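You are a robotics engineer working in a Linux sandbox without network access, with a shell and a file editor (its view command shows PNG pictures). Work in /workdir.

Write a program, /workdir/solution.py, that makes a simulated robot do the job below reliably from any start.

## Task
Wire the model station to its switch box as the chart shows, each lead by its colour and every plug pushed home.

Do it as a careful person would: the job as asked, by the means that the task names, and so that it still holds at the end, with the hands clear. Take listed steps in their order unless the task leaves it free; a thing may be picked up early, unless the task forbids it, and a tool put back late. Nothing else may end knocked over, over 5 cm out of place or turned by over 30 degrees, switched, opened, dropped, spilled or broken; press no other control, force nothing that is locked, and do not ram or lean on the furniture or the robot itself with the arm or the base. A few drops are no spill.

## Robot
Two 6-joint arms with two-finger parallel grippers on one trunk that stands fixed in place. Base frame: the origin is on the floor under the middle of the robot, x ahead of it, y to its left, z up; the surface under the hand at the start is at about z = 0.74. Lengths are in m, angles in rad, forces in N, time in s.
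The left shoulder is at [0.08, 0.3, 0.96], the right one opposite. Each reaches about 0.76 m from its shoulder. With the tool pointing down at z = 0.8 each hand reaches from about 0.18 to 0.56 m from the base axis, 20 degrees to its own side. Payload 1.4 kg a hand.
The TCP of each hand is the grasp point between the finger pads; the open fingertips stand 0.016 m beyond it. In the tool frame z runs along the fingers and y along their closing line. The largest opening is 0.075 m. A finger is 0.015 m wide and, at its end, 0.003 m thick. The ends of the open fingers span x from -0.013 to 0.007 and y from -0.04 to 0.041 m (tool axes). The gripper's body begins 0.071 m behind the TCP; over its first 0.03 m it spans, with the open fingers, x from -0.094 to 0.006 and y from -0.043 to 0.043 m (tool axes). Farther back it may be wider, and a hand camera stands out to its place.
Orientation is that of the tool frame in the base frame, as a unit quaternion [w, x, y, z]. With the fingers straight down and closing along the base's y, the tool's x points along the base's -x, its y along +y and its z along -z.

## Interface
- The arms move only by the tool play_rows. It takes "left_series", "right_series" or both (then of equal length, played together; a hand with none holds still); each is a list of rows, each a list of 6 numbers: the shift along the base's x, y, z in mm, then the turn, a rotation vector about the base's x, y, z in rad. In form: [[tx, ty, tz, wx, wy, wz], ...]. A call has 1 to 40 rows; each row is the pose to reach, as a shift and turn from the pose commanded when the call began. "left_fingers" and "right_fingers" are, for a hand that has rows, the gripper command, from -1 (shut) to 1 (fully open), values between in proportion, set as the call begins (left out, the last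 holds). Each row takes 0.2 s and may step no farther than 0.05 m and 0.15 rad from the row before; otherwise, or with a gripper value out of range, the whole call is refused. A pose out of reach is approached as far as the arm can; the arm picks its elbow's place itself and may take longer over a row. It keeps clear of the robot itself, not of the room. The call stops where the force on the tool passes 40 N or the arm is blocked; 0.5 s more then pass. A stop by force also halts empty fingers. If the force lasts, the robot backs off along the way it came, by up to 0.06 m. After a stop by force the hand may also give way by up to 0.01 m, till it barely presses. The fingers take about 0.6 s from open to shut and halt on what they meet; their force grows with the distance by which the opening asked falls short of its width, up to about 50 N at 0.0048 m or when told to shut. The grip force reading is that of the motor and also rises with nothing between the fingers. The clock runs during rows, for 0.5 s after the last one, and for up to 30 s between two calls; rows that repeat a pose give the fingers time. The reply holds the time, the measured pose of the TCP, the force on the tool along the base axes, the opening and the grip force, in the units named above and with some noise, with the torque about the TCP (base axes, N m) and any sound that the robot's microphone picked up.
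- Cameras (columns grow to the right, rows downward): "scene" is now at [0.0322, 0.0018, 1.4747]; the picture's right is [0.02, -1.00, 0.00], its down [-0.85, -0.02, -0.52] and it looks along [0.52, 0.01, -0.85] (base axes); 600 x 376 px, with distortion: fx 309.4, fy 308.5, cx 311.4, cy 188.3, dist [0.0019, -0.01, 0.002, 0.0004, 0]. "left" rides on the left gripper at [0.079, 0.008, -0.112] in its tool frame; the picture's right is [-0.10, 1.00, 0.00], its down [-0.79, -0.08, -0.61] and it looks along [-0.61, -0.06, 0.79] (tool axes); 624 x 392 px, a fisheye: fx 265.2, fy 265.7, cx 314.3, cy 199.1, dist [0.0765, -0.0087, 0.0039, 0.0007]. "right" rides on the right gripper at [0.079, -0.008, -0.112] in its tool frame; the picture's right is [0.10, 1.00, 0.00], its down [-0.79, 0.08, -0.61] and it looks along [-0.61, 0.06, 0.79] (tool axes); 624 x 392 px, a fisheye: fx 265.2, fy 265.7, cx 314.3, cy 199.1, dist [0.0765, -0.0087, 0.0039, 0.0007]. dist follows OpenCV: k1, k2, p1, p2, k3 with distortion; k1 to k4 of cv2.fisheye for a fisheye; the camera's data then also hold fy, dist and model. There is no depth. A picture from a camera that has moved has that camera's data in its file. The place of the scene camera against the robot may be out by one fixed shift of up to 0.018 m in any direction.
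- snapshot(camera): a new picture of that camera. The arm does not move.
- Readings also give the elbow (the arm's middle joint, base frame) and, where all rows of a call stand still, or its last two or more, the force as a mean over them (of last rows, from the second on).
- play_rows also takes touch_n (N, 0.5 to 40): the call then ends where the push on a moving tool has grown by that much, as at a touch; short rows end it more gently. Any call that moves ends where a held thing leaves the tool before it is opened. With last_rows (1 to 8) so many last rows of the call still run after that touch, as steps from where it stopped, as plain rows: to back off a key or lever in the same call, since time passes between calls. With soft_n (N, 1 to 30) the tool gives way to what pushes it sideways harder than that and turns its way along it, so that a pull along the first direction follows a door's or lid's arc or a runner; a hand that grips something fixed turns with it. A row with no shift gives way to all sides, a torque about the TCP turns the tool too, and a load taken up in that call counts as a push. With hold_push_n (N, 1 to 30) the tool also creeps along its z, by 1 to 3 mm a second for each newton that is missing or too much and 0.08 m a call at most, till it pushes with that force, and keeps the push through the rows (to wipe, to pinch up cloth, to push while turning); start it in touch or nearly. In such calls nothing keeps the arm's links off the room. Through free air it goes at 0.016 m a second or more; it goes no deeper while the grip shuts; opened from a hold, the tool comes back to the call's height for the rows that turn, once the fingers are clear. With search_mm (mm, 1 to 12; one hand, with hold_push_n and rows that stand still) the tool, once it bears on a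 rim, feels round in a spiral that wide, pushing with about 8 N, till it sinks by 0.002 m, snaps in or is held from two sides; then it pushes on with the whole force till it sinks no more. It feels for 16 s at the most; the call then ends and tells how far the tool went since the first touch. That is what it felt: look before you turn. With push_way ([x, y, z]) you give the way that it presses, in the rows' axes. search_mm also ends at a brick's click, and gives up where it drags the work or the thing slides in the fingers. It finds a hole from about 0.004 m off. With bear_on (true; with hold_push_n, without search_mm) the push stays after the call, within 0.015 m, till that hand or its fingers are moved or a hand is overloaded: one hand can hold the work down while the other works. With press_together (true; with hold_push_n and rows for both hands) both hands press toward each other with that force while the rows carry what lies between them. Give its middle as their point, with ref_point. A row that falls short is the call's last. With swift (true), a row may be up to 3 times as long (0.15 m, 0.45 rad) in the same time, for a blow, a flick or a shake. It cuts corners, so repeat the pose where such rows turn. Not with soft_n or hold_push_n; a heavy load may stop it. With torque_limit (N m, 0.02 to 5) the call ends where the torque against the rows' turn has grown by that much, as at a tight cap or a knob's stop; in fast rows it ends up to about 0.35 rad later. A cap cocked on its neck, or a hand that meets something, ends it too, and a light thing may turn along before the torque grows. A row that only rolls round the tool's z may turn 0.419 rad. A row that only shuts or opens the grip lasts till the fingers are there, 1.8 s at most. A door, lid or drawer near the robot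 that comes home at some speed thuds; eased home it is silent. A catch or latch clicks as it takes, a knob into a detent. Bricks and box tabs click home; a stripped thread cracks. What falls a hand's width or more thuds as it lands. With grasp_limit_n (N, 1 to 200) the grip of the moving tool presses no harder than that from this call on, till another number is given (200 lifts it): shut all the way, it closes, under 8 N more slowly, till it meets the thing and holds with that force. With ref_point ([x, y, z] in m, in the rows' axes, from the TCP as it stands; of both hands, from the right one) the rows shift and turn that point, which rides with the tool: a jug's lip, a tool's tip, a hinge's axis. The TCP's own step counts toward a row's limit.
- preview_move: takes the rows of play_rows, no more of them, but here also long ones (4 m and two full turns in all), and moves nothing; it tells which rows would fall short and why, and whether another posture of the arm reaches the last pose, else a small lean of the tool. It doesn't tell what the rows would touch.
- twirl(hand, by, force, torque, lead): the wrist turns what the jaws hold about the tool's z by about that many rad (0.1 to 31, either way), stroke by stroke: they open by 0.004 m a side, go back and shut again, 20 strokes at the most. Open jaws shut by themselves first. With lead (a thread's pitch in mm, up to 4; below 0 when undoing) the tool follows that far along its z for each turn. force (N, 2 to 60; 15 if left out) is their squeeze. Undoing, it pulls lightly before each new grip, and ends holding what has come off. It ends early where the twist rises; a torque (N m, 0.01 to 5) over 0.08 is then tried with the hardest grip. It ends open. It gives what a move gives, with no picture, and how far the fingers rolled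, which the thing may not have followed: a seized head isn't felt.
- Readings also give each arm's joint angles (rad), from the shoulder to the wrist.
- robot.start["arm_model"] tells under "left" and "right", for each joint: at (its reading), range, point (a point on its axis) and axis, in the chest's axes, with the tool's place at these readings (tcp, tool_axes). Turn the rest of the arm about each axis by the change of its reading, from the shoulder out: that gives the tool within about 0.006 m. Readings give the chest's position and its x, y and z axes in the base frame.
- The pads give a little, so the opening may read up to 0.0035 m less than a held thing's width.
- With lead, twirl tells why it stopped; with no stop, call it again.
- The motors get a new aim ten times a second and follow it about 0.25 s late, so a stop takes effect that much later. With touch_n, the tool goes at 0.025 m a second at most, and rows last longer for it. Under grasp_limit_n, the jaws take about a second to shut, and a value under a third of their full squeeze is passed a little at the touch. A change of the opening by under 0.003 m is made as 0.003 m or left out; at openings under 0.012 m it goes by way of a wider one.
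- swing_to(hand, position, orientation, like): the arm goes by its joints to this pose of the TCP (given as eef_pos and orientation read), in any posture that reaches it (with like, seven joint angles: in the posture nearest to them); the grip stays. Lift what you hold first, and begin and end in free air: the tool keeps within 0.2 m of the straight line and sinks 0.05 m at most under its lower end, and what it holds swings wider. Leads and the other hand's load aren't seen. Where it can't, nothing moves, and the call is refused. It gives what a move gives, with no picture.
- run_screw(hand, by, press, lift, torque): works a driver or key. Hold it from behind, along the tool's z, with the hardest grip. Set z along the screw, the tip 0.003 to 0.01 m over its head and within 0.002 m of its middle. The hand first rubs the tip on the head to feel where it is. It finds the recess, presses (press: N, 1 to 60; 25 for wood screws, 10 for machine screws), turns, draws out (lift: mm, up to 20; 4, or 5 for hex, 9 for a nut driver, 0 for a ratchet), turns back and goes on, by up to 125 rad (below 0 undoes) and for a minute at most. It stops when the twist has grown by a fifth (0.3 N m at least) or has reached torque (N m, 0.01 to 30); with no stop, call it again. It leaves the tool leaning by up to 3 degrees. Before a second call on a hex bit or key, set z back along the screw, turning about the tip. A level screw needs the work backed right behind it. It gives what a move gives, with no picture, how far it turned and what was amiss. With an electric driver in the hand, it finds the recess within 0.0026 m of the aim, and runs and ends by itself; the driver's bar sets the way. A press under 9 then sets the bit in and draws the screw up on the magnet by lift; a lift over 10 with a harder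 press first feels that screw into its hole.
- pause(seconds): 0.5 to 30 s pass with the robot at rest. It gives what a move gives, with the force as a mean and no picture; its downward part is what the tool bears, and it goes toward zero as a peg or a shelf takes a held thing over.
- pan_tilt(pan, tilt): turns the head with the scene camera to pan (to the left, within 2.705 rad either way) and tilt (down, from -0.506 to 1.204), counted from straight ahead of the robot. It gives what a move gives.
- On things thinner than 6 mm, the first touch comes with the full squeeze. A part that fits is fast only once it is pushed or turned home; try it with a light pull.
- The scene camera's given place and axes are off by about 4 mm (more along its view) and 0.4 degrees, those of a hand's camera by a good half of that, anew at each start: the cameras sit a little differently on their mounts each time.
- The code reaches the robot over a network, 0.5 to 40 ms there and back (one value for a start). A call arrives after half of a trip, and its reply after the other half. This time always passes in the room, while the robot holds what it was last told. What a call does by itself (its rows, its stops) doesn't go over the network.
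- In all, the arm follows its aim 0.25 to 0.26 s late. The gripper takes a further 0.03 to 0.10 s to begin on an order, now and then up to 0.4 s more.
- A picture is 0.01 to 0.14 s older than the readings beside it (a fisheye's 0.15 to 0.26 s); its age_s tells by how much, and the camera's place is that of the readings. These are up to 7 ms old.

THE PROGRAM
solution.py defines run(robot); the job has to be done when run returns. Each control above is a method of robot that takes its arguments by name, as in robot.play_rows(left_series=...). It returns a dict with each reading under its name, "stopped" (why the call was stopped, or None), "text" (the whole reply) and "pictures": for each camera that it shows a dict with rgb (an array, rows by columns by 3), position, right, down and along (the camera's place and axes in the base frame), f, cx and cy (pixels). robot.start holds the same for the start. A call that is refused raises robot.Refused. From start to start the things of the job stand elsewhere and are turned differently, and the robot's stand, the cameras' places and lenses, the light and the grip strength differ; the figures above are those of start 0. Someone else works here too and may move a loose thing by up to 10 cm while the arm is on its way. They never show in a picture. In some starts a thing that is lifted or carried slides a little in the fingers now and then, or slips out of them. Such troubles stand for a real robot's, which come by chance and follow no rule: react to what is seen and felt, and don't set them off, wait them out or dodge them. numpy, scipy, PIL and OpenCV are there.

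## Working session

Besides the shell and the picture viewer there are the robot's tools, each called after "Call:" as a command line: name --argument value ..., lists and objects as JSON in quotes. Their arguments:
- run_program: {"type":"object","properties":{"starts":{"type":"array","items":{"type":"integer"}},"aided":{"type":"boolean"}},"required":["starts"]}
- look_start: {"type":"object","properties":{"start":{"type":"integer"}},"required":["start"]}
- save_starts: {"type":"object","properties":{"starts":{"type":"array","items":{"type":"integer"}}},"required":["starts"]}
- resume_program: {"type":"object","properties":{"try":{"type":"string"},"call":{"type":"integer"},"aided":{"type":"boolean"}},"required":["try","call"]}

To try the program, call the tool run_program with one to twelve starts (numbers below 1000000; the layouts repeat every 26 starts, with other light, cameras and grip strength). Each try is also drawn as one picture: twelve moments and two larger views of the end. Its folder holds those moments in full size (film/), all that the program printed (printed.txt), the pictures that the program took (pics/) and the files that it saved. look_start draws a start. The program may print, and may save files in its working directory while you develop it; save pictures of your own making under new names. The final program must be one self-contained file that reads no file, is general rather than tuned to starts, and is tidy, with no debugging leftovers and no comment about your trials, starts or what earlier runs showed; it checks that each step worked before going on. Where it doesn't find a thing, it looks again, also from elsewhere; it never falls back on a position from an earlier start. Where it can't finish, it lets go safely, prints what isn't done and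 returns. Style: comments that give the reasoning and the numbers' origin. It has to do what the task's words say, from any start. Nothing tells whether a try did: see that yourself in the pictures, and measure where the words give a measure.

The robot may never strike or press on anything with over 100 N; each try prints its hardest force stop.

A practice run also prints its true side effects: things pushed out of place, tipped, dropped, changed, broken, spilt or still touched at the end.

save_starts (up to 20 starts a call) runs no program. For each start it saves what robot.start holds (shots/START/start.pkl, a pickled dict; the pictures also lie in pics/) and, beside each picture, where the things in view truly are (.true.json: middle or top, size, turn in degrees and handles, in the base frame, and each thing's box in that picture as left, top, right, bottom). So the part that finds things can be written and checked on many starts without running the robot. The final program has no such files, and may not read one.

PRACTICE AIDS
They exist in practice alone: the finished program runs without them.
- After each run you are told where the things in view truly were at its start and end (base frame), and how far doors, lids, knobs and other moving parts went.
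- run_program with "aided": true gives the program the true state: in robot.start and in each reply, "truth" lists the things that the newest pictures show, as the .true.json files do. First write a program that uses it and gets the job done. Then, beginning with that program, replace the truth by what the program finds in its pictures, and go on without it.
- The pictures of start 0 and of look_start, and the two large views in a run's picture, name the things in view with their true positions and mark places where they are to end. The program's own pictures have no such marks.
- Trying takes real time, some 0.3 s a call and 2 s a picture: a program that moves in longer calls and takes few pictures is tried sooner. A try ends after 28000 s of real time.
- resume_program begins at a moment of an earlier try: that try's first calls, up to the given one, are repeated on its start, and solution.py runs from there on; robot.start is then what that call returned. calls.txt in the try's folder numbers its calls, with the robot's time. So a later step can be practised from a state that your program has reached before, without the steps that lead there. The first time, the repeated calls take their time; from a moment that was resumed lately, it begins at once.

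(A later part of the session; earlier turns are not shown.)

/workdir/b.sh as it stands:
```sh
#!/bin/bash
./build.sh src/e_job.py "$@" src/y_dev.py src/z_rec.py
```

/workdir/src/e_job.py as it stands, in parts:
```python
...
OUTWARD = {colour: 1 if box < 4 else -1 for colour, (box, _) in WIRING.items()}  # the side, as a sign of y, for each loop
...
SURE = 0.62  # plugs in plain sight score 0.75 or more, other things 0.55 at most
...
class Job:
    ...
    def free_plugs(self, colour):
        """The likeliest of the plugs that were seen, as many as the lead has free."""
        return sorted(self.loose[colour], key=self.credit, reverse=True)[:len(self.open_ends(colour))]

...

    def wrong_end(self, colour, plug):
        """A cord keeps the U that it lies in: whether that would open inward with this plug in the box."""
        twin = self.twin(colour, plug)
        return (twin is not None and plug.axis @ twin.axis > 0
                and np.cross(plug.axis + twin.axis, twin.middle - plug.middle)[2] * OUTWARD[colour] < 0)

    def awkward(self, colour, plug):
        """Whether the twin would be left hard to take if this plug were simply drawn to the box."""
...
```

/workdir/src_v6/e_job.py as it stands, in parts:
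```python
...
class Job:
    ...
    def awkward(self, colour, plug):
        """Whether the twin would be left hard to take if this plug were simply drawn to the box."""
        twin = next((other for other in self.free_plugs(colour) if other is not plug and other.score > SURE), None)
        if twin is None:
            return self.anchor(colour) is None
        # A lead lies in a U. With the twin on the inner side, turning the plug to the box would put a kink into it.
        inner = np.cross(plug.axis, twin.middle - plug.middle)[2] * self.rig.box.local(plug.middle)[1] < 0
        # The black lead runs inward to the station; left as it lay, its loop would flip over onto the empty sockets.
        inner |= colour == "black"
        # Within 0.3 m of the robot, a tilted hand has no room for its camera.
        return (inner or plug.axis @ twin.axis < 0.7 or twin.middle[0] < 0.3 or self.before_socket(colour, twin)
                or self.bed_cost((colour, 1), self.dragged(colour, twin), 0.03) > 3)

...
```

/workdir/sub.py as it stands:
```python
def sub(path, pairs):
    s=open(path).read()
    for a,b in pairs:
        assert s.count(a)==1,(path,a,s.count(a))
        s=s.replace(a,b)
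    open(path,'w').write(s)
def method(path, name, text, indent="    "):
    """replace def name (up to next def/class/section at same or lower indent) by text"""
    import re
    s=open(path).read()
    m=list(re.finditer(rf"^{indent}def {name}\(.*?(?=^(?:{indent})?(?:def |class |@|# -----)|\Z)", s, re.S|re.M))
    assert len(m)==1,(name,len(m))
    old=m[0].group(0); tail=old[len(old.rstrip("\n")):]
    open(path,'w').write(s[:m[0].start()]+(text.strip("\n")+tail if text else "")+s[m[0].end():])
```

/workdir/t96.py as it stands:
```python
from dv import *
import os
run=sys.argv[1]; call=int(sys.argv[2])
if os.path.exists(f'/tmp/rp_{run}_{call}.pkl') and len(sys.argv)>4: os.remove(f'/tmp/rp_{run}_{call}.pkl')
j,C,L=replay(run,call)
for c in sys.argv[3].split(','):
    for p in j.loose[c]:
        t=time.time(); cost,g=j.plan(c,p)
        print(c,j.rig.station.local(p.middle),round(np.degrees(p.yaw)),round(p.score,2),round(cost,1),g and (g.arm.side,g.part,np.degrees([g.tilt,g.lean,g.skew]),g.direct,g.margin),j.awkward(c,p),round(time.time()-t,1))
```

```bash
cd /workdir && python - <<'E'
from sub import *
P='src/e_job.py'
method(P,'twin','')
method(P,'wrong_end','''
    def wrong_end(self, colour, plug):
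        """A cord keeps the U that it lies in: whether that would bend inward with this plug in the box."""
        return any(plug.axis @ twin.axis > 0 and (twin.score > SURE or np.linalg.norm(twin.middle - plug.middle) < 0.06)
                   and np.cross(plug.axis + twin.axis, twin.middle - plug.middle)[2] * OUTWARD[colour] < 0
                   for twin in self.free_plugs(colour))
''')
sub(P,[('''        twin = self.twin(colour, plug)
''','''        twin = next((other for other in self.free_plugs(colour) if other is not plug and other.score > SURE), None)
''')])
E
./b.sh; python lint.py | grep -v unused; for r in 94; do python t96.py 021_start$r 56 black,purple; done; rm -rf src_v7; cp -r src src_v7
```

```text
never used: []
black [-0.1154 -0.34    0.006 ] 83 0.53 4.4 ('right', 'body', array([0., 0., 0.]), True, 0.008) True 0.3
black [-0.0762 -0.347   0.006 ] 83 0.52 11.5 ('right', 'body', array([0., 0., 0.]), True, 0.008) True 0.1
purple [ 0.0778 -0.3096  0.006 ] 50 0.99 10.3 ('right', 'body', array([ 0., 10.,  0.]), True, 0.008) True 0.4
purple [ 0.0453 -0.2845  0.0062] 56 0.98 4.7 ('right', 'body', array([  0.,  20., -20.]), True, 0.008) False 0.2
```

Call:
run_program --starts '[127,128,120,129,123,112,109,110,114,121,104,107]'

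```text
start 127: the program ran to its end; ended at 1295 s after 955 calls; force stops 0; side effects: none; picture: runs/022_start127/film.png
truly, at the start (base frame, m): red lead middle [0.337, 0.284, 0.743]; red plug middle [0.303, 0.198, 0.746], turned 165.0 degrees; red plug middle [0.343, 0.192, 0.746], turned -3.0 degrees; yellow lead middle [0.462, 0.314, 0.743]; yellow plug middle [0.433, 0.226, 0.746], turned -2.0 degrees; yellow plug middle [0.473, 0.222, 0.746], turned 158.0 degrees; green lead middle [0.51, 0.386, 0.743]; green plug middle [0.492, 0.296, 0.746], turned 174.0 degrees; green plug middle [0.532, 0.297, 0.746], turned 174.0 degrees; blue lead middle [0.66, 0.429, 0.743]; blue plug middle [0.63, 0.342, 0.746], turned -3.0 degrees; blue plug middle [0.669, 0.337, 0.746], turned 22.0 degrees; orange lead middle [0.372, -0.322, 0.743]; orange plug middle [0.343, -0.235, 0.746], turned 14.0 degrees; orange plug middle [0.383, -0.23, 0.746], turned 14.0 degrees; black lead middle [0.523, -0.46, 0.743]
truly, at the end (base frame, m): red lead middle [0.396, 0.156, 0.771]; red plug middle [0.409, 0.126, 0.758], turned -92.0 degrees; red plug middle [0.514, 0.124, 0.798], turned -164.0 degrees; yellow lead middle [0.388, 0.155, 0.77]; yellow plug middle [0.409, 0.084, 0.758], turned 132.0 degrees; yellow plug middle [0.514, 0.186, 0.798], turned 94.0 degrees; green lead middle [0.427, 0.024, 0.778]; green plug middle [0.409, 0.042, 0.758], turned -92.0 degrees; green plug middle [0.514, -0.062, 0.798], turned 89.0 degrees; blue lead middle [0.391, 0.058, 0.764]; blue plug middle [0.409, 0.0, 0.758], turned 90.0 degrees; blue plug middle [0.514, 0.062, 0.798], turned -89.0 degrees; orange lead middle [0.395, -0.135, 0.766]; orange plug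 middle [0.409, -0.042, 0.758], turned -88.0 degrees; orange plug middle [0.514, -0.186, 0.798], turned 89.0 degrees; black lead middle [0.414, -0.075, 0.77]
!85 purple0: the plug is not where it was
!seated 14 unsure set() missing set() 17 955

start 128: the program ran to its end; ended at 1196 s after 882 calls; force stops 0; side effects: none; picture: runs/022_start128/film.png
truly, at the start (base frame, m): red lead middle [0.362, 0.264, 0.743]; red plug middle [0.329, 0.178, 0.746], turned 166.0 degrees; red plug middle [0.369, 0.172, 0.746], turned -2.0 degrees; yellow lead middle [0.412, 0.421, 0.743]; yellow plug middle [0.395, 0.33, 0.746], turned 6.0 degrees; yellow plug middle [0.435, 0.332, 0.746], turned 164.0 degrees; green lead middle [0.496, 0.347, 0.743]; green plug middle [0.48, 0.256, 0.746], turned 176.0 degrees; green plug middle [0.52, 0.258, 0.746], turned 176.0 degrees; blue lead middle [0.687, 0.375, 0.743]; blue plug middle [0.643, 0.294, 0.746], turned -12.0 degrees; blue plug middle [0.682, 0.283, 0.746], turned 12.0 degrees; orange lead middle [0.337, -0.292, 0.743]; orange plug middle [0.337, -0.2, 0.746], turned -4.0 degrees; orange plug middle [0.376, -0.208, 0.746], turned -4.0 degrees; black lead middle [0.505, -0.322, 0.743]
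truly, at the end (base frame, m): red lead middle [0.397, 0.157, 0.771]; red plug middle [0.409, 0.126, 0.758], turned 91.0 degrees; red plug middle [0.514, 0.124, 0.798], turned -91.0 degrees; yellow lead middle [0.388, 0.154, 0.771]; yellow plug middle [0.409, 0.084, 0.758], turned 92.0 degrees; yellow plug middle [0.514, 0.186, 0.798], turned 96.0 degrees; green lead middle [0.427, 0.024, 0.777]; green plug middle [0.409, 0.042, 0.758], turned 92.0 degrees; green plug middle [0.514, -0.062, 0.798], turned 84.0 degrees; blue lead middle [0.391, 0.058, 0.764]; blue plug middle [0.409, 0.0, 0.758], turned 90.0 degrees; blue plug middle [0.514, 0.062, 0.798], turned -88.0 degrees; orange lead middle [0.395, -0.135, 0.767]; orange plug middle [0.409, -0.042, 0.758], turned 87.0 degrees; orange plug middle [0.514, -0.186, 0.798], turned 89.0 degrees; black lead middle [0.414, -0.075, 0.77]
!seated 14 unsure set() missing set() 16 882

start 120: the program ran to its end; ended at 1456 s after 993 calls; force stops 1, the hardest at 41 N; side effects: none; picture: runs/022_start120/film.png
truly, at the start (base frame, m): red lead middle [0.195, 0.453, 0.743]; red plug middle [0.192, 0.361, 0.746], turned -175.0 degrees; red plug middle [0.232, 0.368, 0.746], turned 17.0 degrees; yellow lead middle [0.28, 0.39, 0.743]; yellow plug middle [0.297, 0.3, 0.746], turned 27.0 degrees; yellow plug middle [0.333, 0.315, 0.746], turned -176.0 degrees; green lead middle [0.4, 0.435, 0.743]; green plug middle [0.375, 0.347, 0.746], turned 170.0 degrees; green plug middle [0.415, 0.344, 0.746], turned 170.0 degrees; blue lead middle [0.528, 0.468, 0.743]; blue plug middle [0.545, 0.378, 0.746], turned 27.0 degrees; orange lead middle [0.226, -0.243, 0.743]; orange plug middle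 [0.203, -0.154, 0.746], turned 10.0 degrees; orange plug middle [0.243, -0.153, 0.746], turned 10.0 degrees; black lead middle [0.313, -0.382, 0.743]; black plug middle [0.309, -0.289, 0.746], turned 165.0 degrees
truly, at the end (base frame, m): red lead middle [0.309, 0.215, 0.77]; red plug middle [0.414, 0.174, 0.798], turned -90.0 degrees; red plug middle [0.309, 0.176, 0.758], turned -91.0 degrees; yellow lead middle [0.286, 0.201, 0.779]; yellow plug middle [0.308, 0.134, 0.758], turned 97.0 degrees; yellow plug middle [0.414, 0.236, 0.798], turned 94.0 degrees; green lead middle [0.325, 0.073, 0.777]; green plug middle [0.309, 0.092, 0.758], turned 91.0 degrees; green plug middle [0.414, -0.012, 0.798], turned -97.0 degrees; blue lead middle [0.289, 0.109, 0.766]; blue plug middle [0.309, 0.05, 0.758], turned 91.0 degrees; blue plug middle [0.412, 0.112, 0.798], turned -79.0 degrees; orange lead middle [0.294, -0.077, 0.768]; orange plug middle [0.414, -0.136, 0.798], turned 90.0 degrees; orange plug middle [0.309, 0.008, 0.758], turned -86.0 degrees; black lead middle [0.314, -0.025, 0.771]
er has landed on something
!844 None: out of reach
!844 None: out of reach
!seated 14 unsure set() missing set() 17 993

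start 129: the program ran to its end; ended at 1275 s after 937 calls; force stops 0; side effects: none; picture: runs/022_start129/film.png
truly, at the start (base frame, m): red lead middle [0.296, 0.239, 0.743]; red plug middle [0.288, 0.15, 0.746], turned 177.0 degrees; red plug middle [0.328, 0.15, 0.746], turned 79.0 degrees; yellow lead middle [0.336, 0.312, 0.743]; yellow plug middle [0.289, 0.232, 0.746], turned -17.0 degrees; yellow plug middle [0.327, 0.22, 0.746], turned 9.0 degrees; green lead middle [0.431, 0.307, 0.743]; green plug middle [0.436, 0.215, 0.746], turned -171.0 degrees; green plug middle [0.474, 0.226, 0.746], turned -171.0 degrees; blue lead middle [0.65, 0.269, 0.743]; blue plug middle [0.625, 0.181, 0.746], turned 1.0 degrees; blue plug middle [0.665, 0.178, 0.746], turned 25.0 degrees; orange lead middle [0.323, -0.306, 0.744]; orange plug middle [0.292, -0.233, 0.746], turned 32.0 degrees; orange plug middle [0.327, -0.212, 0.746], turned 35.0 degrees; black lead middle [0.32, -0.425, 0.743]
truly, at the end (base frame, m): red lead middle [0.352, 0.039, 0.773]; red plug middle [0.359, 0.076, 0.758], turned -92.0 degrees; red plug middle [0.464, 0.074, 0.798], turned 93.0 degrees; yellow lead middle [0.358, 0.064, 0.779]; yellow plug middle [0.359, 0.034, 0.758], turned 87.0 degrees; yellow plug middle [0.464, 0.136, 0.798], turned 106.0 degrees; green lead middle [0.37, -0.021, 0.779]; green plug middle [0.359, -0.008, 0.758], turned 92.0 degrees; green plug middle [0.464, -0.112, 0.798], turned 99.0 degrees; blue lead middle [0.347, 0.014, 0.767]; blue plug middle [0.464, 0.012, 0.798], turned 89.0 degrees; blue plug middle [0.359, -0.05, 0.758], turned -90.0 degrees; orange lead middle [0.345, -0.181, 0.769]; orange plug middle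 [0.464, -0.236, 0.798], turned -94.0 degrees; orange plug middle [0.359, -0.092, 0.758], turned 89.0 degrees; black lead middle [0.358, -0.121, 0.769]
something
!771 blue0: the fingers do not hold the plug by its cord (0.0 m)
!seated 14 unsure set() missing set() 19 937

start 123: the program ran to its end; ended at 1876 s after 1442 calls; force stops 1, the hardest at 41 N; side effects: none; picture: runs/022_start123/film.png
truly, at the start (base frame, m): red lead middle [0.243, 0.25, 0.743]; red plug middle [0.195, 0.171, 0.746], turned 155.0 degrees; red plug middle [0.233, 0.158, 0.746], turned -13.0 degrees; yellow lead middle [0.36, 0.377, 0.743]; yellow plug middle [0.306, 0.302, 0.746], turned -10.0 degrees; yellow plug middle [0.343, 0.286, 0.746], turned 166.0 degrees; green lead middle [0.335, 0.287, 0.743]; green plug middle [0.286, 0.21, 0.746], turned 148.0 degrees; green plug middle [0.323, 0.196, 0.746], turned 103.0 degrees; blue lead middle [0.448, 0.36, 0.743]; blue plug middle [0.441, 0.268, 0.746], turned 12.0 degrees; blue plug middle [0.48, 0.273, 0.746], turned 36.0 degrees; orange lead middle [0.26, -0.505, 0.743]; orange plug middle [0.236, -0.416, 0.746], turned 10.0 degrees; orange plug middle [0.276, -0.414, 0.746], turned 10.0 degrees; black lead middle [0.362, -0.427, 0.743]
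truly, at the end (base frame, m): red lead middle [0.302, 0.112, 0.763]; red plug middle [0.309, 0.076, 0.758], turned -91.0 degrees; red plug middle [0.414, 0.074, 0.798], turned 100.0 degrees; yellow lead middle [0.291, 0.109, 0.763]; yellow plug middle [0.309, 0.034, 0.758], turned 91.0 degrees; yellow plug middle [0.414, 0.136, 0.798], turned -94.0 degrees; green lead middle [0.3, -0.066, 0.764]; green plug middle [0.309, -0.008, 0.758], turned -91.0 degrees; green plug middle [0.414, -0.112, 0.798], turned 90.0 degrees; blue lead middle [0.289, 0.005, 0.776]; blue plug middle [0.414, 0.012, 0.798], turned 91.0 degrees; blue plug middle [0.309, -0.05, 0.758], turned 90.0 degrees; orange lead middle [0.294, -0.179, 0.777]; orange plug middle [0.414, -0.236, 0.798], turned 90.0 degrees; orange plug middle [0.309, -0.092, 0.758], turned -87.0 degrees; black lead middle [0.319, -0.132, 0.774]
yellow1: the pin does not find the hole
!1250 green1: the arm was stopped
!seated 14 unsure set() missing set() 21 1442

start 112: the program ran to its end; ended at 1310 s after 932 calls; force stops 0; side effects: none; picture: runs/022_start112/film.png
truly, at the start (base frame, m): red lead middle [0.2, 0.232, 0.743]; red plug middle [0.195, 0.14, 0.746], turned -177.0 degrees; red plug middle [0.235, 0.146, 0.746], turned 15.0 degrees; yellow lead middle [0.243, 0.305, 0.743]; yellow plug middle [0.242, 0.213, 0.746], turned 16.0 degrees; yellow plug middle [0.281, 0.221, 0.746], turned 174.0 degrees; green lead middle [0.366, 0.272, 0.743]; green plug middle [0.321, 0.191, 0.746], turned 157.0 degrees; green plug middle [0.36, 0.18, 0.746], turned 157.0 degrees; blue lead middle [0.515, 0.352, 0.743]; blue plug middle [0.496, 0.262, 0.746], turned 5.0 degrees; blue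 plug middle [0.536, 0.263, 0.746], turned 29.0 degrees; orange lead middle [0.195, -0.408, 0.743]; orange plug middle [0.177, -0.318, 0.746], turned 6.0 degrees; orange plug middle [0.217, -0.319, 0.746], turned 6.0 degrees; black lead middle [0.312, -0.468, 0.743]
truly, at the end (base frame, m): red lead middle [0.309, 0.108, 0.768]; red plug middle [0.414, 0.074, 0.798], turned 88.0 degrees; red plug middle [0.309, 0.076, 0.758], turned 81.0 degrees; yellow lead middle [0.292, 0.112, 0.771]; yellow plug middle [0.414, 0.136, 0.798], turned 90.0 degrees; yellow plug middle [0.309, 0.034, 0.758], turned -101.0 degrees; green lead middle [0.297, -0.078, 0.776]; green plug middle [0.309, -0.008, 0.758], turned -94.0 degrees; green plug middle [0.414, -0.112, 0.798], turned 93.0 degrees; blue lead middle [0.289, 0.007, 0.774]; blue plug middle [0.414, 0.012, 0.798], turned 90.0 degrees; blue plug middle [0.309, -0.05, 0.758], turned -93.0 degrees; orange lead middle [0.294, -0.18, 0.778]; orange plug middle [0.414, -0.236, 0.798], turned 90.0 degrees; orange plug middle [0.309, -0.092, 0.758], turned -88.0 degrees; black lead middle [0.313, -0.124, 0.771]
rd (0.0 m)
!517 red1: the fingers do not hold the plug by its cord (0.0 m)
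!seated 14 unsure set() missing set() 18 932

start 109: the program ran to its end; ended at 1358 s after 988 calls; force stops 2, the hardest at 40 N; side effects: none; picture: runs/022_start109/film.png
truly, at the start (base frame, m): red lead middle [0.271, 0.421, 0.743]; red plug middle [0.268, 0.329, 0.746], turned -175.0 degrees; red plug middle [0.308, 0.336, 0.746], turned 15.0 degrees; yellow lead middle [0.324, 0.351, 0.744]; yellow plug middle [0.303, 0.263, 0.746], turned -1.0 degrees; yellow plug middle [0.343, 0.261, 0.746], turned 154.0 degrees; green lead middle [0.411, 0.451, 0.743]; green plug middle [0.434, 0.362, 0.746], turned -160.0 degrees; green plug middle [0.469, 0.38, 0.746], turned -160.0 degrees; blue lead middle [0.563, 0.463, 0.743]; blue plug middle [0.548, 0.372, 0.746], turned 7.0 degrees; blue plug middle [0.588, 0.375, 0.746], turned 32.0 degrees; orange lead middle [0.261, -0.231, 0.743]; orange plug middle [0.266, -0.139, 0.746], turned -8.0 degrees; orange plug middle [0.304, -0.15, 0.746], turned -8.0 degrees; black lead middle [0.422, -0.35, 0.743]
truly, at the end (base frame, m): red lead middle [0.363, 0.178, 0.762]; red plug middle [0.359, 0.176, 0.758], turned 90.0 degrees; red plug middle [0.464, 0.174, 0.798], turned 89.0 degrees; yellow lead middle [0.341, 0.212, 0.763]; yellow plug middle [0.359, 0.134, 0.758], turned -92.0 degrees; yellow plug middle [0.464, 0.236, 0.798], turned 107.0 degrees; green lead middle [0.375, 0.073, 0.777]; green plug middle [0.359, 0.092, 0.758], turned -95.0 degrees; green plug middle [0.464, -0.012, 0.798], turned 82.0 degrees; blue lead middle [0.34, 0.108, 0.765]; blue plug middle [0.359, 0.05, 0.758], turned 93.0 degrees; blue plug middle [0.464, 0.112, 0.798], turned -82.0 degrees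; orange lead middle [0.345, -0.083, 0.776]; orange plug middle [0.464, -0.136, 0.798], turned -84.0 degrees; orange plug middle [0.359, 0.008, 0.758], turned 85.0 degrees; black lead middle [0.361, -0.023, 0.77]
 of this grip's reach
!100 purple0: the plug lies out of this grip's reach
!seated 14 unsure set() missing set() 18 988

start 110: the program ran to its end; ended at 1187 s after 871 calls; force stops 1, the hardest at 40 N; side effects: none; picture: runs/022_start110/film.png
truly, at the start (base frame, m): red lead middle [0.227, 0.361, 0.743]; red plug middle [0.241, 0.269, 0.746], turned -166.0 degrees; red plug middle [0.278, 0.284, 0.746], turned 26.0 degrees; yellow lead middle [0.284, 0.27, 0.745]; yellow plug middle [0.241, 0.19, 0.746], turned -15.0 degrees; yellow plug middle [0.279, 0.178, 0.746], turned -6.0 degrees; green lead middle [0.383, 0.319, 0.743]; green plug middle [0.34, 0.238, 0.746], turned 158.0 degrees; green plug middle [0.379, 0.227, 0.746], turned 159.0 degrees; blue lead middle [0.5, 0.334, 0.743]; blue plug middle [0.486, 0.243, 0.746], turned 8.0 degrees; blue plug middle [0.526, 0.245, 0.746], turned 32.0 degrees; orange lead middle [0.295, -0.299, 0.743]; orange plug middle [0.228, -0.272, 0.746], turned 30.0 degrees; orange plug middle [0.255, -0.193, 0.746], turned -159.0 degrees; black lead middle [0.35, -0.427, 0.743]
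truly, at the end (base frame, m): red lead middle [0.347, 0.106, 0.764]; red plug middle [0.359, 0.076, 0.758], turned 94.0 degrees; red plug middle [0.464, 0.074, 0.798], turned 92.0 degrees; yellow lead middle [0.344, 0.115, 0.773]; yellow plug middle [0.464, 0.136, 0.798], turned 89.0 degrees; yellow plug middle [0.359, 0.034, 0.758], turned -93.0 degrees; green lead middle [0.347, -0.079, 0.777]; green plug middle [0.359, -0.008, 0.758], turned 119.0 degrees; green plug middle [0.464, -0.112, 0.798], turned -113.0 degrees; blue lead middle [0.341, 0.008, 0.764]; blue plug middle [0.359, -0.05, 0.758], turned 82.0 degrees; blue plug middle [0.464, 0.012, 0.798], turned -98.0 degrees; orange lead middle [0.345, -0.179, 0.773]; orange plug middle [0.464, -0.236, 0.798], turned 90.0 degrees; orange plug middle [0.359, -0.092, 0.758], turned 90.0 degrees; black lead middle [0.366, -0.126, 0.771]
!seated 14 unsure set() missing set() 15 871

start 114: the program ran to its end; ended at 1200 s after 885 calls; force stops 0; side effects: none; picture: runs/022_start114/film.png
truly, at the start (base frame, m): red lead middle [0.3, 0.518, 0.743]; red plug middle [0.283, 0.427, 0.746], turned 176.0 degrees; red plug middle [0.323, 0.428, 0.746], turned 8.0 degrees; yellow lead middle [0.457, 0.514, 0.743]; yellow plug middle [0.402, 0.44, 0.746], turned -20.0 degrees; yellow plug middle [0.438, 0.424, 0.746], turned 137.0 degrees; green lead middle [0.533, 0.493, 0.743]; green plug middle [0.488, 0.413, 0.746], turned 156.0 degrees; green plug middle [0.526, 0.402, 0.746], turned 157.0 degrees; blue lead middle [0.686, 0.496, 0.743]; blue plug middle [0.672, 0.405, 0.746], turned 7.0 degrees; blue plug middle [0.711, 0.407, 0.746], turned 32.0 degrees; orange lead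 middle [0.419, -0.385, 0.743]; orange plug middle [0.397, -0.296, 0.746], turned 3.0 degrees; orange plug middle [0.438, -0.295, 0.746], turned -145.0 degrees; black lead middle [0.437, -0.306, 0.747]
truly, at the end (base frame, m): red lead middle [0.4, 0.257, 0.776]; red plug middle [0.409, 0.226, 0.758], turned 98.0 degrees; red plug middle [0.514, 0.224, 0.798], turned 91.0 degrees; yellow lead middle [0.388, 0.257, 0.773]; yellow plug middle [0.409, 0.184, 0.758], turned 91.0 degrees; yellow plug middle [0.514, 0.286, 0.798], turned 92.0 degrees; green lead middle [0.426, 0.123, 0.776]; green plug middle [0.409, 0.142, 0.758], turned -92.0 degrees; green plug middle [0.514, 0.038, 0.798], turned 93.0 degrees; blue lead middle [0.39, 0.158, 0.764]; blue plug middle [0.409, 0.1, 0.758], turned 90.0 degrees; blue plug middle [0.514, 0.162, 0.798], turned 92.0 degrees; orange lead middle [0.395, -0.035, 0.765]; orange plug middle [0.408, 0.058, 0.758], turned 89.0 degrees; orange plug middle [0.514, -0.086, 0.798], turned -96.0 degrees; black lead middle [0.43, 0.019, 0.777]
!seated 14 unsure set() missing set() 14 885

start 121: the program ran to its end; ended at 1157 s after 834 calls; force stops 0; side effects: none; picture: runs/022_start121/film.png
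truly, at the start (base frame, m): red lead middle [0.322, 0.331, 0.743]; red plug middle [0.315, 0.239, 0.746], turned -179.0 degrees; red plug middle [0.355, 0.245, 0.746], turned 12.0 degrees; yellow lead middle [0.337, 0.21, 0.745]; yellow plug middle [0.282, 0.133, 0.746], turned -14.0 degrees; yellow plug middle [0.32, 0.123, 0.746], turned -14.0 degrees; green lead middle [0.423, 0.286, 0.743]; green plug middle [0.399, 0.197, 0.746], turned 171.0 degrees; green plug middle [0.439, 0.196, 0.746], turned 171.0 degrees; blue lead middle [0.619, 0.366, 0.743]; blue plug middle [0.63, 0.274, 0.746], turned 23.0 degrees; blue plug middle [0.668, 0.287, 0.746], turned 47.0 degrees; orange lead middle [0.35, -0.421, 0.744]; orange plug middle [0.286, -0.354, 0.746], turned 33.0 degrees; orange plug middle [0.321, -0.334, 0.746], turned 31.0 degrees; black lead middle [0.4, -0.395, 0.743]
truly, at the end (base frame, m): red lead middle [0.396, 0.108, 0.767]; red plug middle [0.409, 0.076, 0.758], turned 90.0 degrees; red plug middle [0.514, 0.074, 0.798], turned -91.0 degrees; yellow lead middle [0.392, 0.114, 0.766]; yellow plug middle [0.409, 0.034, 0.758], turned -93.0 degrees; yellow plug middle [0.514, 0.136, 0.798], turned -91.0 degrees; green lead middle [0.4, -0.077, 0.777]; green plug middle [0.409, -0.008, 0.758], turned 98.0 degrees; green plug middle [0.514, -0.112, 0.798], turned 91.0 degrees; blue lead middle [0.391, 0.009, 0.764]; blue plug middle [0.409, -0.05, 0.758], turned 89.0 degrees; blue plug middle [0.514, 0.012, 0.798], turned -88.0 degrees; orange lead middle [0.395, -0.185, 0.766]; orange plug middle [0.409, -0.092, 0.758], turned -88.0 degrees; orange plug middle [0.514, -0.236, 0.798], turned 88.0 degrees; black lead middle [0.412, -0.124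, 0.771]
!seated 14 unsure set() missing set() 14 834

start 104: the program ran to its end; ended at 1151 s after 851 calls; force stops 0; side effects: none; picture: runs/022_start104/film.png
truly, at the start (base frame, m): red lead middle [0.363, 0.259, 0.746]; red plug middle [0.353, 0.167, 0.746], turned 11.0 degrees; red plug middle [0.392, 0.174, 0.746], turned 11.0 degrees; yellow lead middle [0.341, 0.337, 0.743]; yellow plug middle [0.376, 0.252, 0.746], turned 36.0 degrees; yellow plug middle [0.408, 0.274, 0.746], turned -153.0 degrees; green lead middle [0.514, 0.352, 0.743]; green plug middle [0.474, 0.268, 0.746], turned 160.0 degrees; green plug middle [0.513, 0.26, 0.746], turned 161.0 degrees; blue lead middle [0.614, 0.391, 0.743]; blue plug middle [0.585, 0.304, 0.746], turned -2.0 degrees; blue plug middle [0.625, 0.3, 0.746], turned 23.0 degrees; orange lead middle [0.29, -0.355, 0.743]; orange plug middle [0.29, -0.263, 0.746], turned 156.0 degrees; orange plug middle [0.329, -0.272, 0.746], turned -8.0 degrees; black lead middle [0.309, -0.266, 0.745]
truly, at the end (base frame, m): red lead middle [0.399, 0.158, 0.764]; red plug middle [0.409, 0.126, 0.758], turned 90.0 degrees; red plug middle [0.514, 0.124, 0.798], turned 91.0 degrees; yellow lead middle [0.426, 0.109, 0.791]; yellow plug middle [0.409, 0.084, 0.758], turned -163.0 degrees; yellow plug middle [0.514, 0.186, 0.798], turned -115.0 degrees; green lead middle [0.416, 0.02, 0.786]; green plug middle [0.409, 0.042, 0.758], turned -92.0 degrees; green plug middle [0.514, -0.062, 0.798], turned -99.0 degrees; blue lead middle [0.39, 0.058, 0.767]; blue plug middle [0.409, 0.0, 0.758], turned 90.0 degrees; blue plug middle [0.514, 0.062, 0.798], turned -86.0 degrees; orange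 lead middle [0.395, -0.135, 0.766]; orange plug middle [0.409, -0.042, 0.758], turned 87.0 degrees; orange plug middle [0.514, -0.186, 0.798], turned 87.0 degrees; black lead middle [0.41, -0.074, 0.77]
!seated 14 unsure set() missing set() 15 851

start 107: the program ran to its end; ended at 1479 s after 1040 calls; force stops 4, the hardest at 48 N; side effects: none; picture: runs/022_start107/film.png
truly, at the start (base frame, m): red lead middle [0.272, 0.216, 0.743]; red plug middle [0.29, 0.125, 0.746], turned -162.0 degrees; red plug middle [0.326, 0.141, 0.746], turned 30.0 degrees; yellow lead middle [0.309, 0.374, 0.743]; yellow plug middle [0.331, 0.284, 0.746], turned 30.0 degrees; yellow plug middle [0.367, 0.301, 0.746], turned -173.0 degrees; green lead middle [0.423, 0.266, 0.743]; green plug middle [0.414, 0.175, 0.746], turned 180.0 degrees; green plug middle [0.453, 0.179, 0.746], turned -180.0 degrees; blue lead middle [0.567, 0.356, 0.743]; blue plug middle [0.574, 0.264, 0.746], turned 20.0 degrees; blue plug middle [0.612, 0.275, 0.746], turned 45.0 degrees; orange lead middle [0.295, -0.363, 0.743]; orange plug middle [0.271, -0.275, 0.746], turned 4.0 degrees; orange plug middle [0.311, -0.272, 0.746], turned 2.0 degrees; black lead middle [0.333, -0.365, 0.743]
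truly, at the end (base frame, m): red lead middle [0.345, 0.105, 0.766]; red plug middle [0.359, 0.076, 0.758], turned 95.0 degrees; red plug middle [0.464, 0.074, 0.798], turned 111.0 degrees; yellow lead middle [0.338, 0.107, 0.768]; yellow plug middle [0.359, 0.034, 0.758], turned 116.0 degrees; yellow plug middle [0.464, 0.136, 0.798], turned 95.0 degrees; green lead middle [0.375, -0.027, 0.778]; green plug middle [0.359, -0.008, 0.758], turned -99.0 degrees; green plug middle [0.464, -0.112, 0.798], turned 83.0 degrees; blue lead middle [0.34, 0.008, 0.764]; blue plug middle [0.359, -0.05, 0.758], turned 99.0 degrees; blue plug middle [0.464, 0.012, 0.798], turned 94.0 degrees; orange lead middle [0.346, -0.182, 0.764]; orange plug middle [0.359, -0.092, 0.758], turned 89.0 degrees; orange plug middle [0.464, -0.236, 0.798], turned 89.0 degrees; black lead middle [0.366, -0.126, 0.772]
0.0 m)
!551 red0: the fingers do not hold the plug by its cord (0.0007 m)
!seated 14 unsure set() missing set() 18 1040
```

```bash
cd /workdir; for r in runs/022_*; do echo "== $r"; grep -E "^!" $r/dev.txt | grep -v seated | cut -c1-100; done; grep -A40 "grip (blue 1)" runs/022_start120/dev.txt | grep -vE "spot" | cut -c1-170 | head -40;  grep -E "inspect blue 1" runs/022_start120/dev.txt
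```

```text
== runs/022_start104
== runs/022_start107
!463 orange1: the fingers do not hold the plug by its cord (0.0 m)
!551 red0: the fingers do not hold the plug by its cord (0.0007 m)
== runs/022_start109
!91 purple0: the plug lies out of this grip's reach
!100 purple0: the plug lies out of this grip's reach
== runs/022_start110
== runs/022_start112
!422 red0: the arm was stopped
!501 red1: the fingers do not hold the plug by its cord (0.0 m)
!517 red1: the fingers do not hold the plug by its cord (0.0 m)
== runs/022_start114
== runs/022_start120
!507 red1: the plug lies out of this grip's reach
!844 blue0: a finger has landed on something
!844 None: out of reach
!844 None: out of reach
== runs/022_start121
== runs/022_start123
!415 black1: the pin does not find the hole
!1048 yellow1: the pin does not find the hole
!1250 green1: the arm was stopped
== runs/022_start127
!85 purple0: the plug is not where it was
== runs/022_start128
== runs/022_start129
!743 blue0: the fingers do not hold the plug by its cord (0.0 m)
!756 blue0: a finger has landed on something
!771 blue0: the fingers do not hold the plug by its cord (0.0 m)
926 grip (blue 1) blue left body 0.008 [35.0 0.0 10.0] True [0.2550 0.2844 0.7460] 66 (0 0 0 0 0 0) 
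928 hover [0.2522 0.2863 0.7460] [0.4060 0.9139 0.0005] 0.9815
930 plug [0.2527 0.2864 0.7454] [63.2 10.8] -2.783 0.5812 
937 down [1.7 -0.3 4.1] [-5.2 -4.0 15.9]
939 held [-0.0089 0.0000 0.0220] [-0.8145 -0.0000 0.5802] 0.0109
953 touch [5.4 15.4 1.4] [-4.1 -0.2 -0.4]
954 nose [-0.0089 0.0000 0.0220] [-0.0049 0.0009 0.0197] 11 True 
967 poke [0.0000 0.0000] [-0.3954 -0.4847 -0.5966] [5.1 2.2 0.5] [5.9 3.1 0.4] 0.5471 [-11.8 1.4 -1.8]
968 push 11 21 [6.3 4.2 0.4] [-14.7 -0.7 1.0]  
969 push 14 21 [6.1 4.7 0.4] [-17.8 -0.1 1.8]  
970 push 14 21 [9.1 4.3 -1.6] [-10.0 -1.0 -2.5]  rock
971 push 17 21 [9.4 5.2 -2.2] [-17.8 0.6 -0.3]  
972 push 17 21 [13.6 5.1 -2.6] [-13.4 -3.1 -2.4] : snap rock
974 eased [12.9 1.6 -3.2] 0.0109 : snap 1.1
979 inspect orange 1 [0.0 2.0] 0.9055 True
979 inspect purple 1 [0.0 2.0] 0.9853 True
981 inspect purple 0 [0.0 2.0] 0.8818 True
981 inspect black 0 [0.0 2.0] 0.8445 True
981 inspect orange 0 [0.0 2.0] 0.9324 True
984 inspect green 1 [0.0 2.0] 0.675 True
984 inspect black 1 [1.0 2.0] 0.9024 True
986 inspect blue 0 [0.0 2.0] 0.9957 True
986 inspect green 0 [0.0 2.0] 0.936 True
986 inspect yellow 0 [0.0 2.0] 0.653 True
988 inspect blue 1 [1.0 2.0] 0.869 True
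988 inspect red 1 [0.0 2.0] 0.9128 True
990 inspect red 0 [0.0 2.0] 0.85 True
992 inspect yellow 1 [0.0 2.0] 0.8751 True
!seated 14 unsure set() missing set() 17 993
988 inspect blue 1 [1.0 2.0] 0.869 True
```

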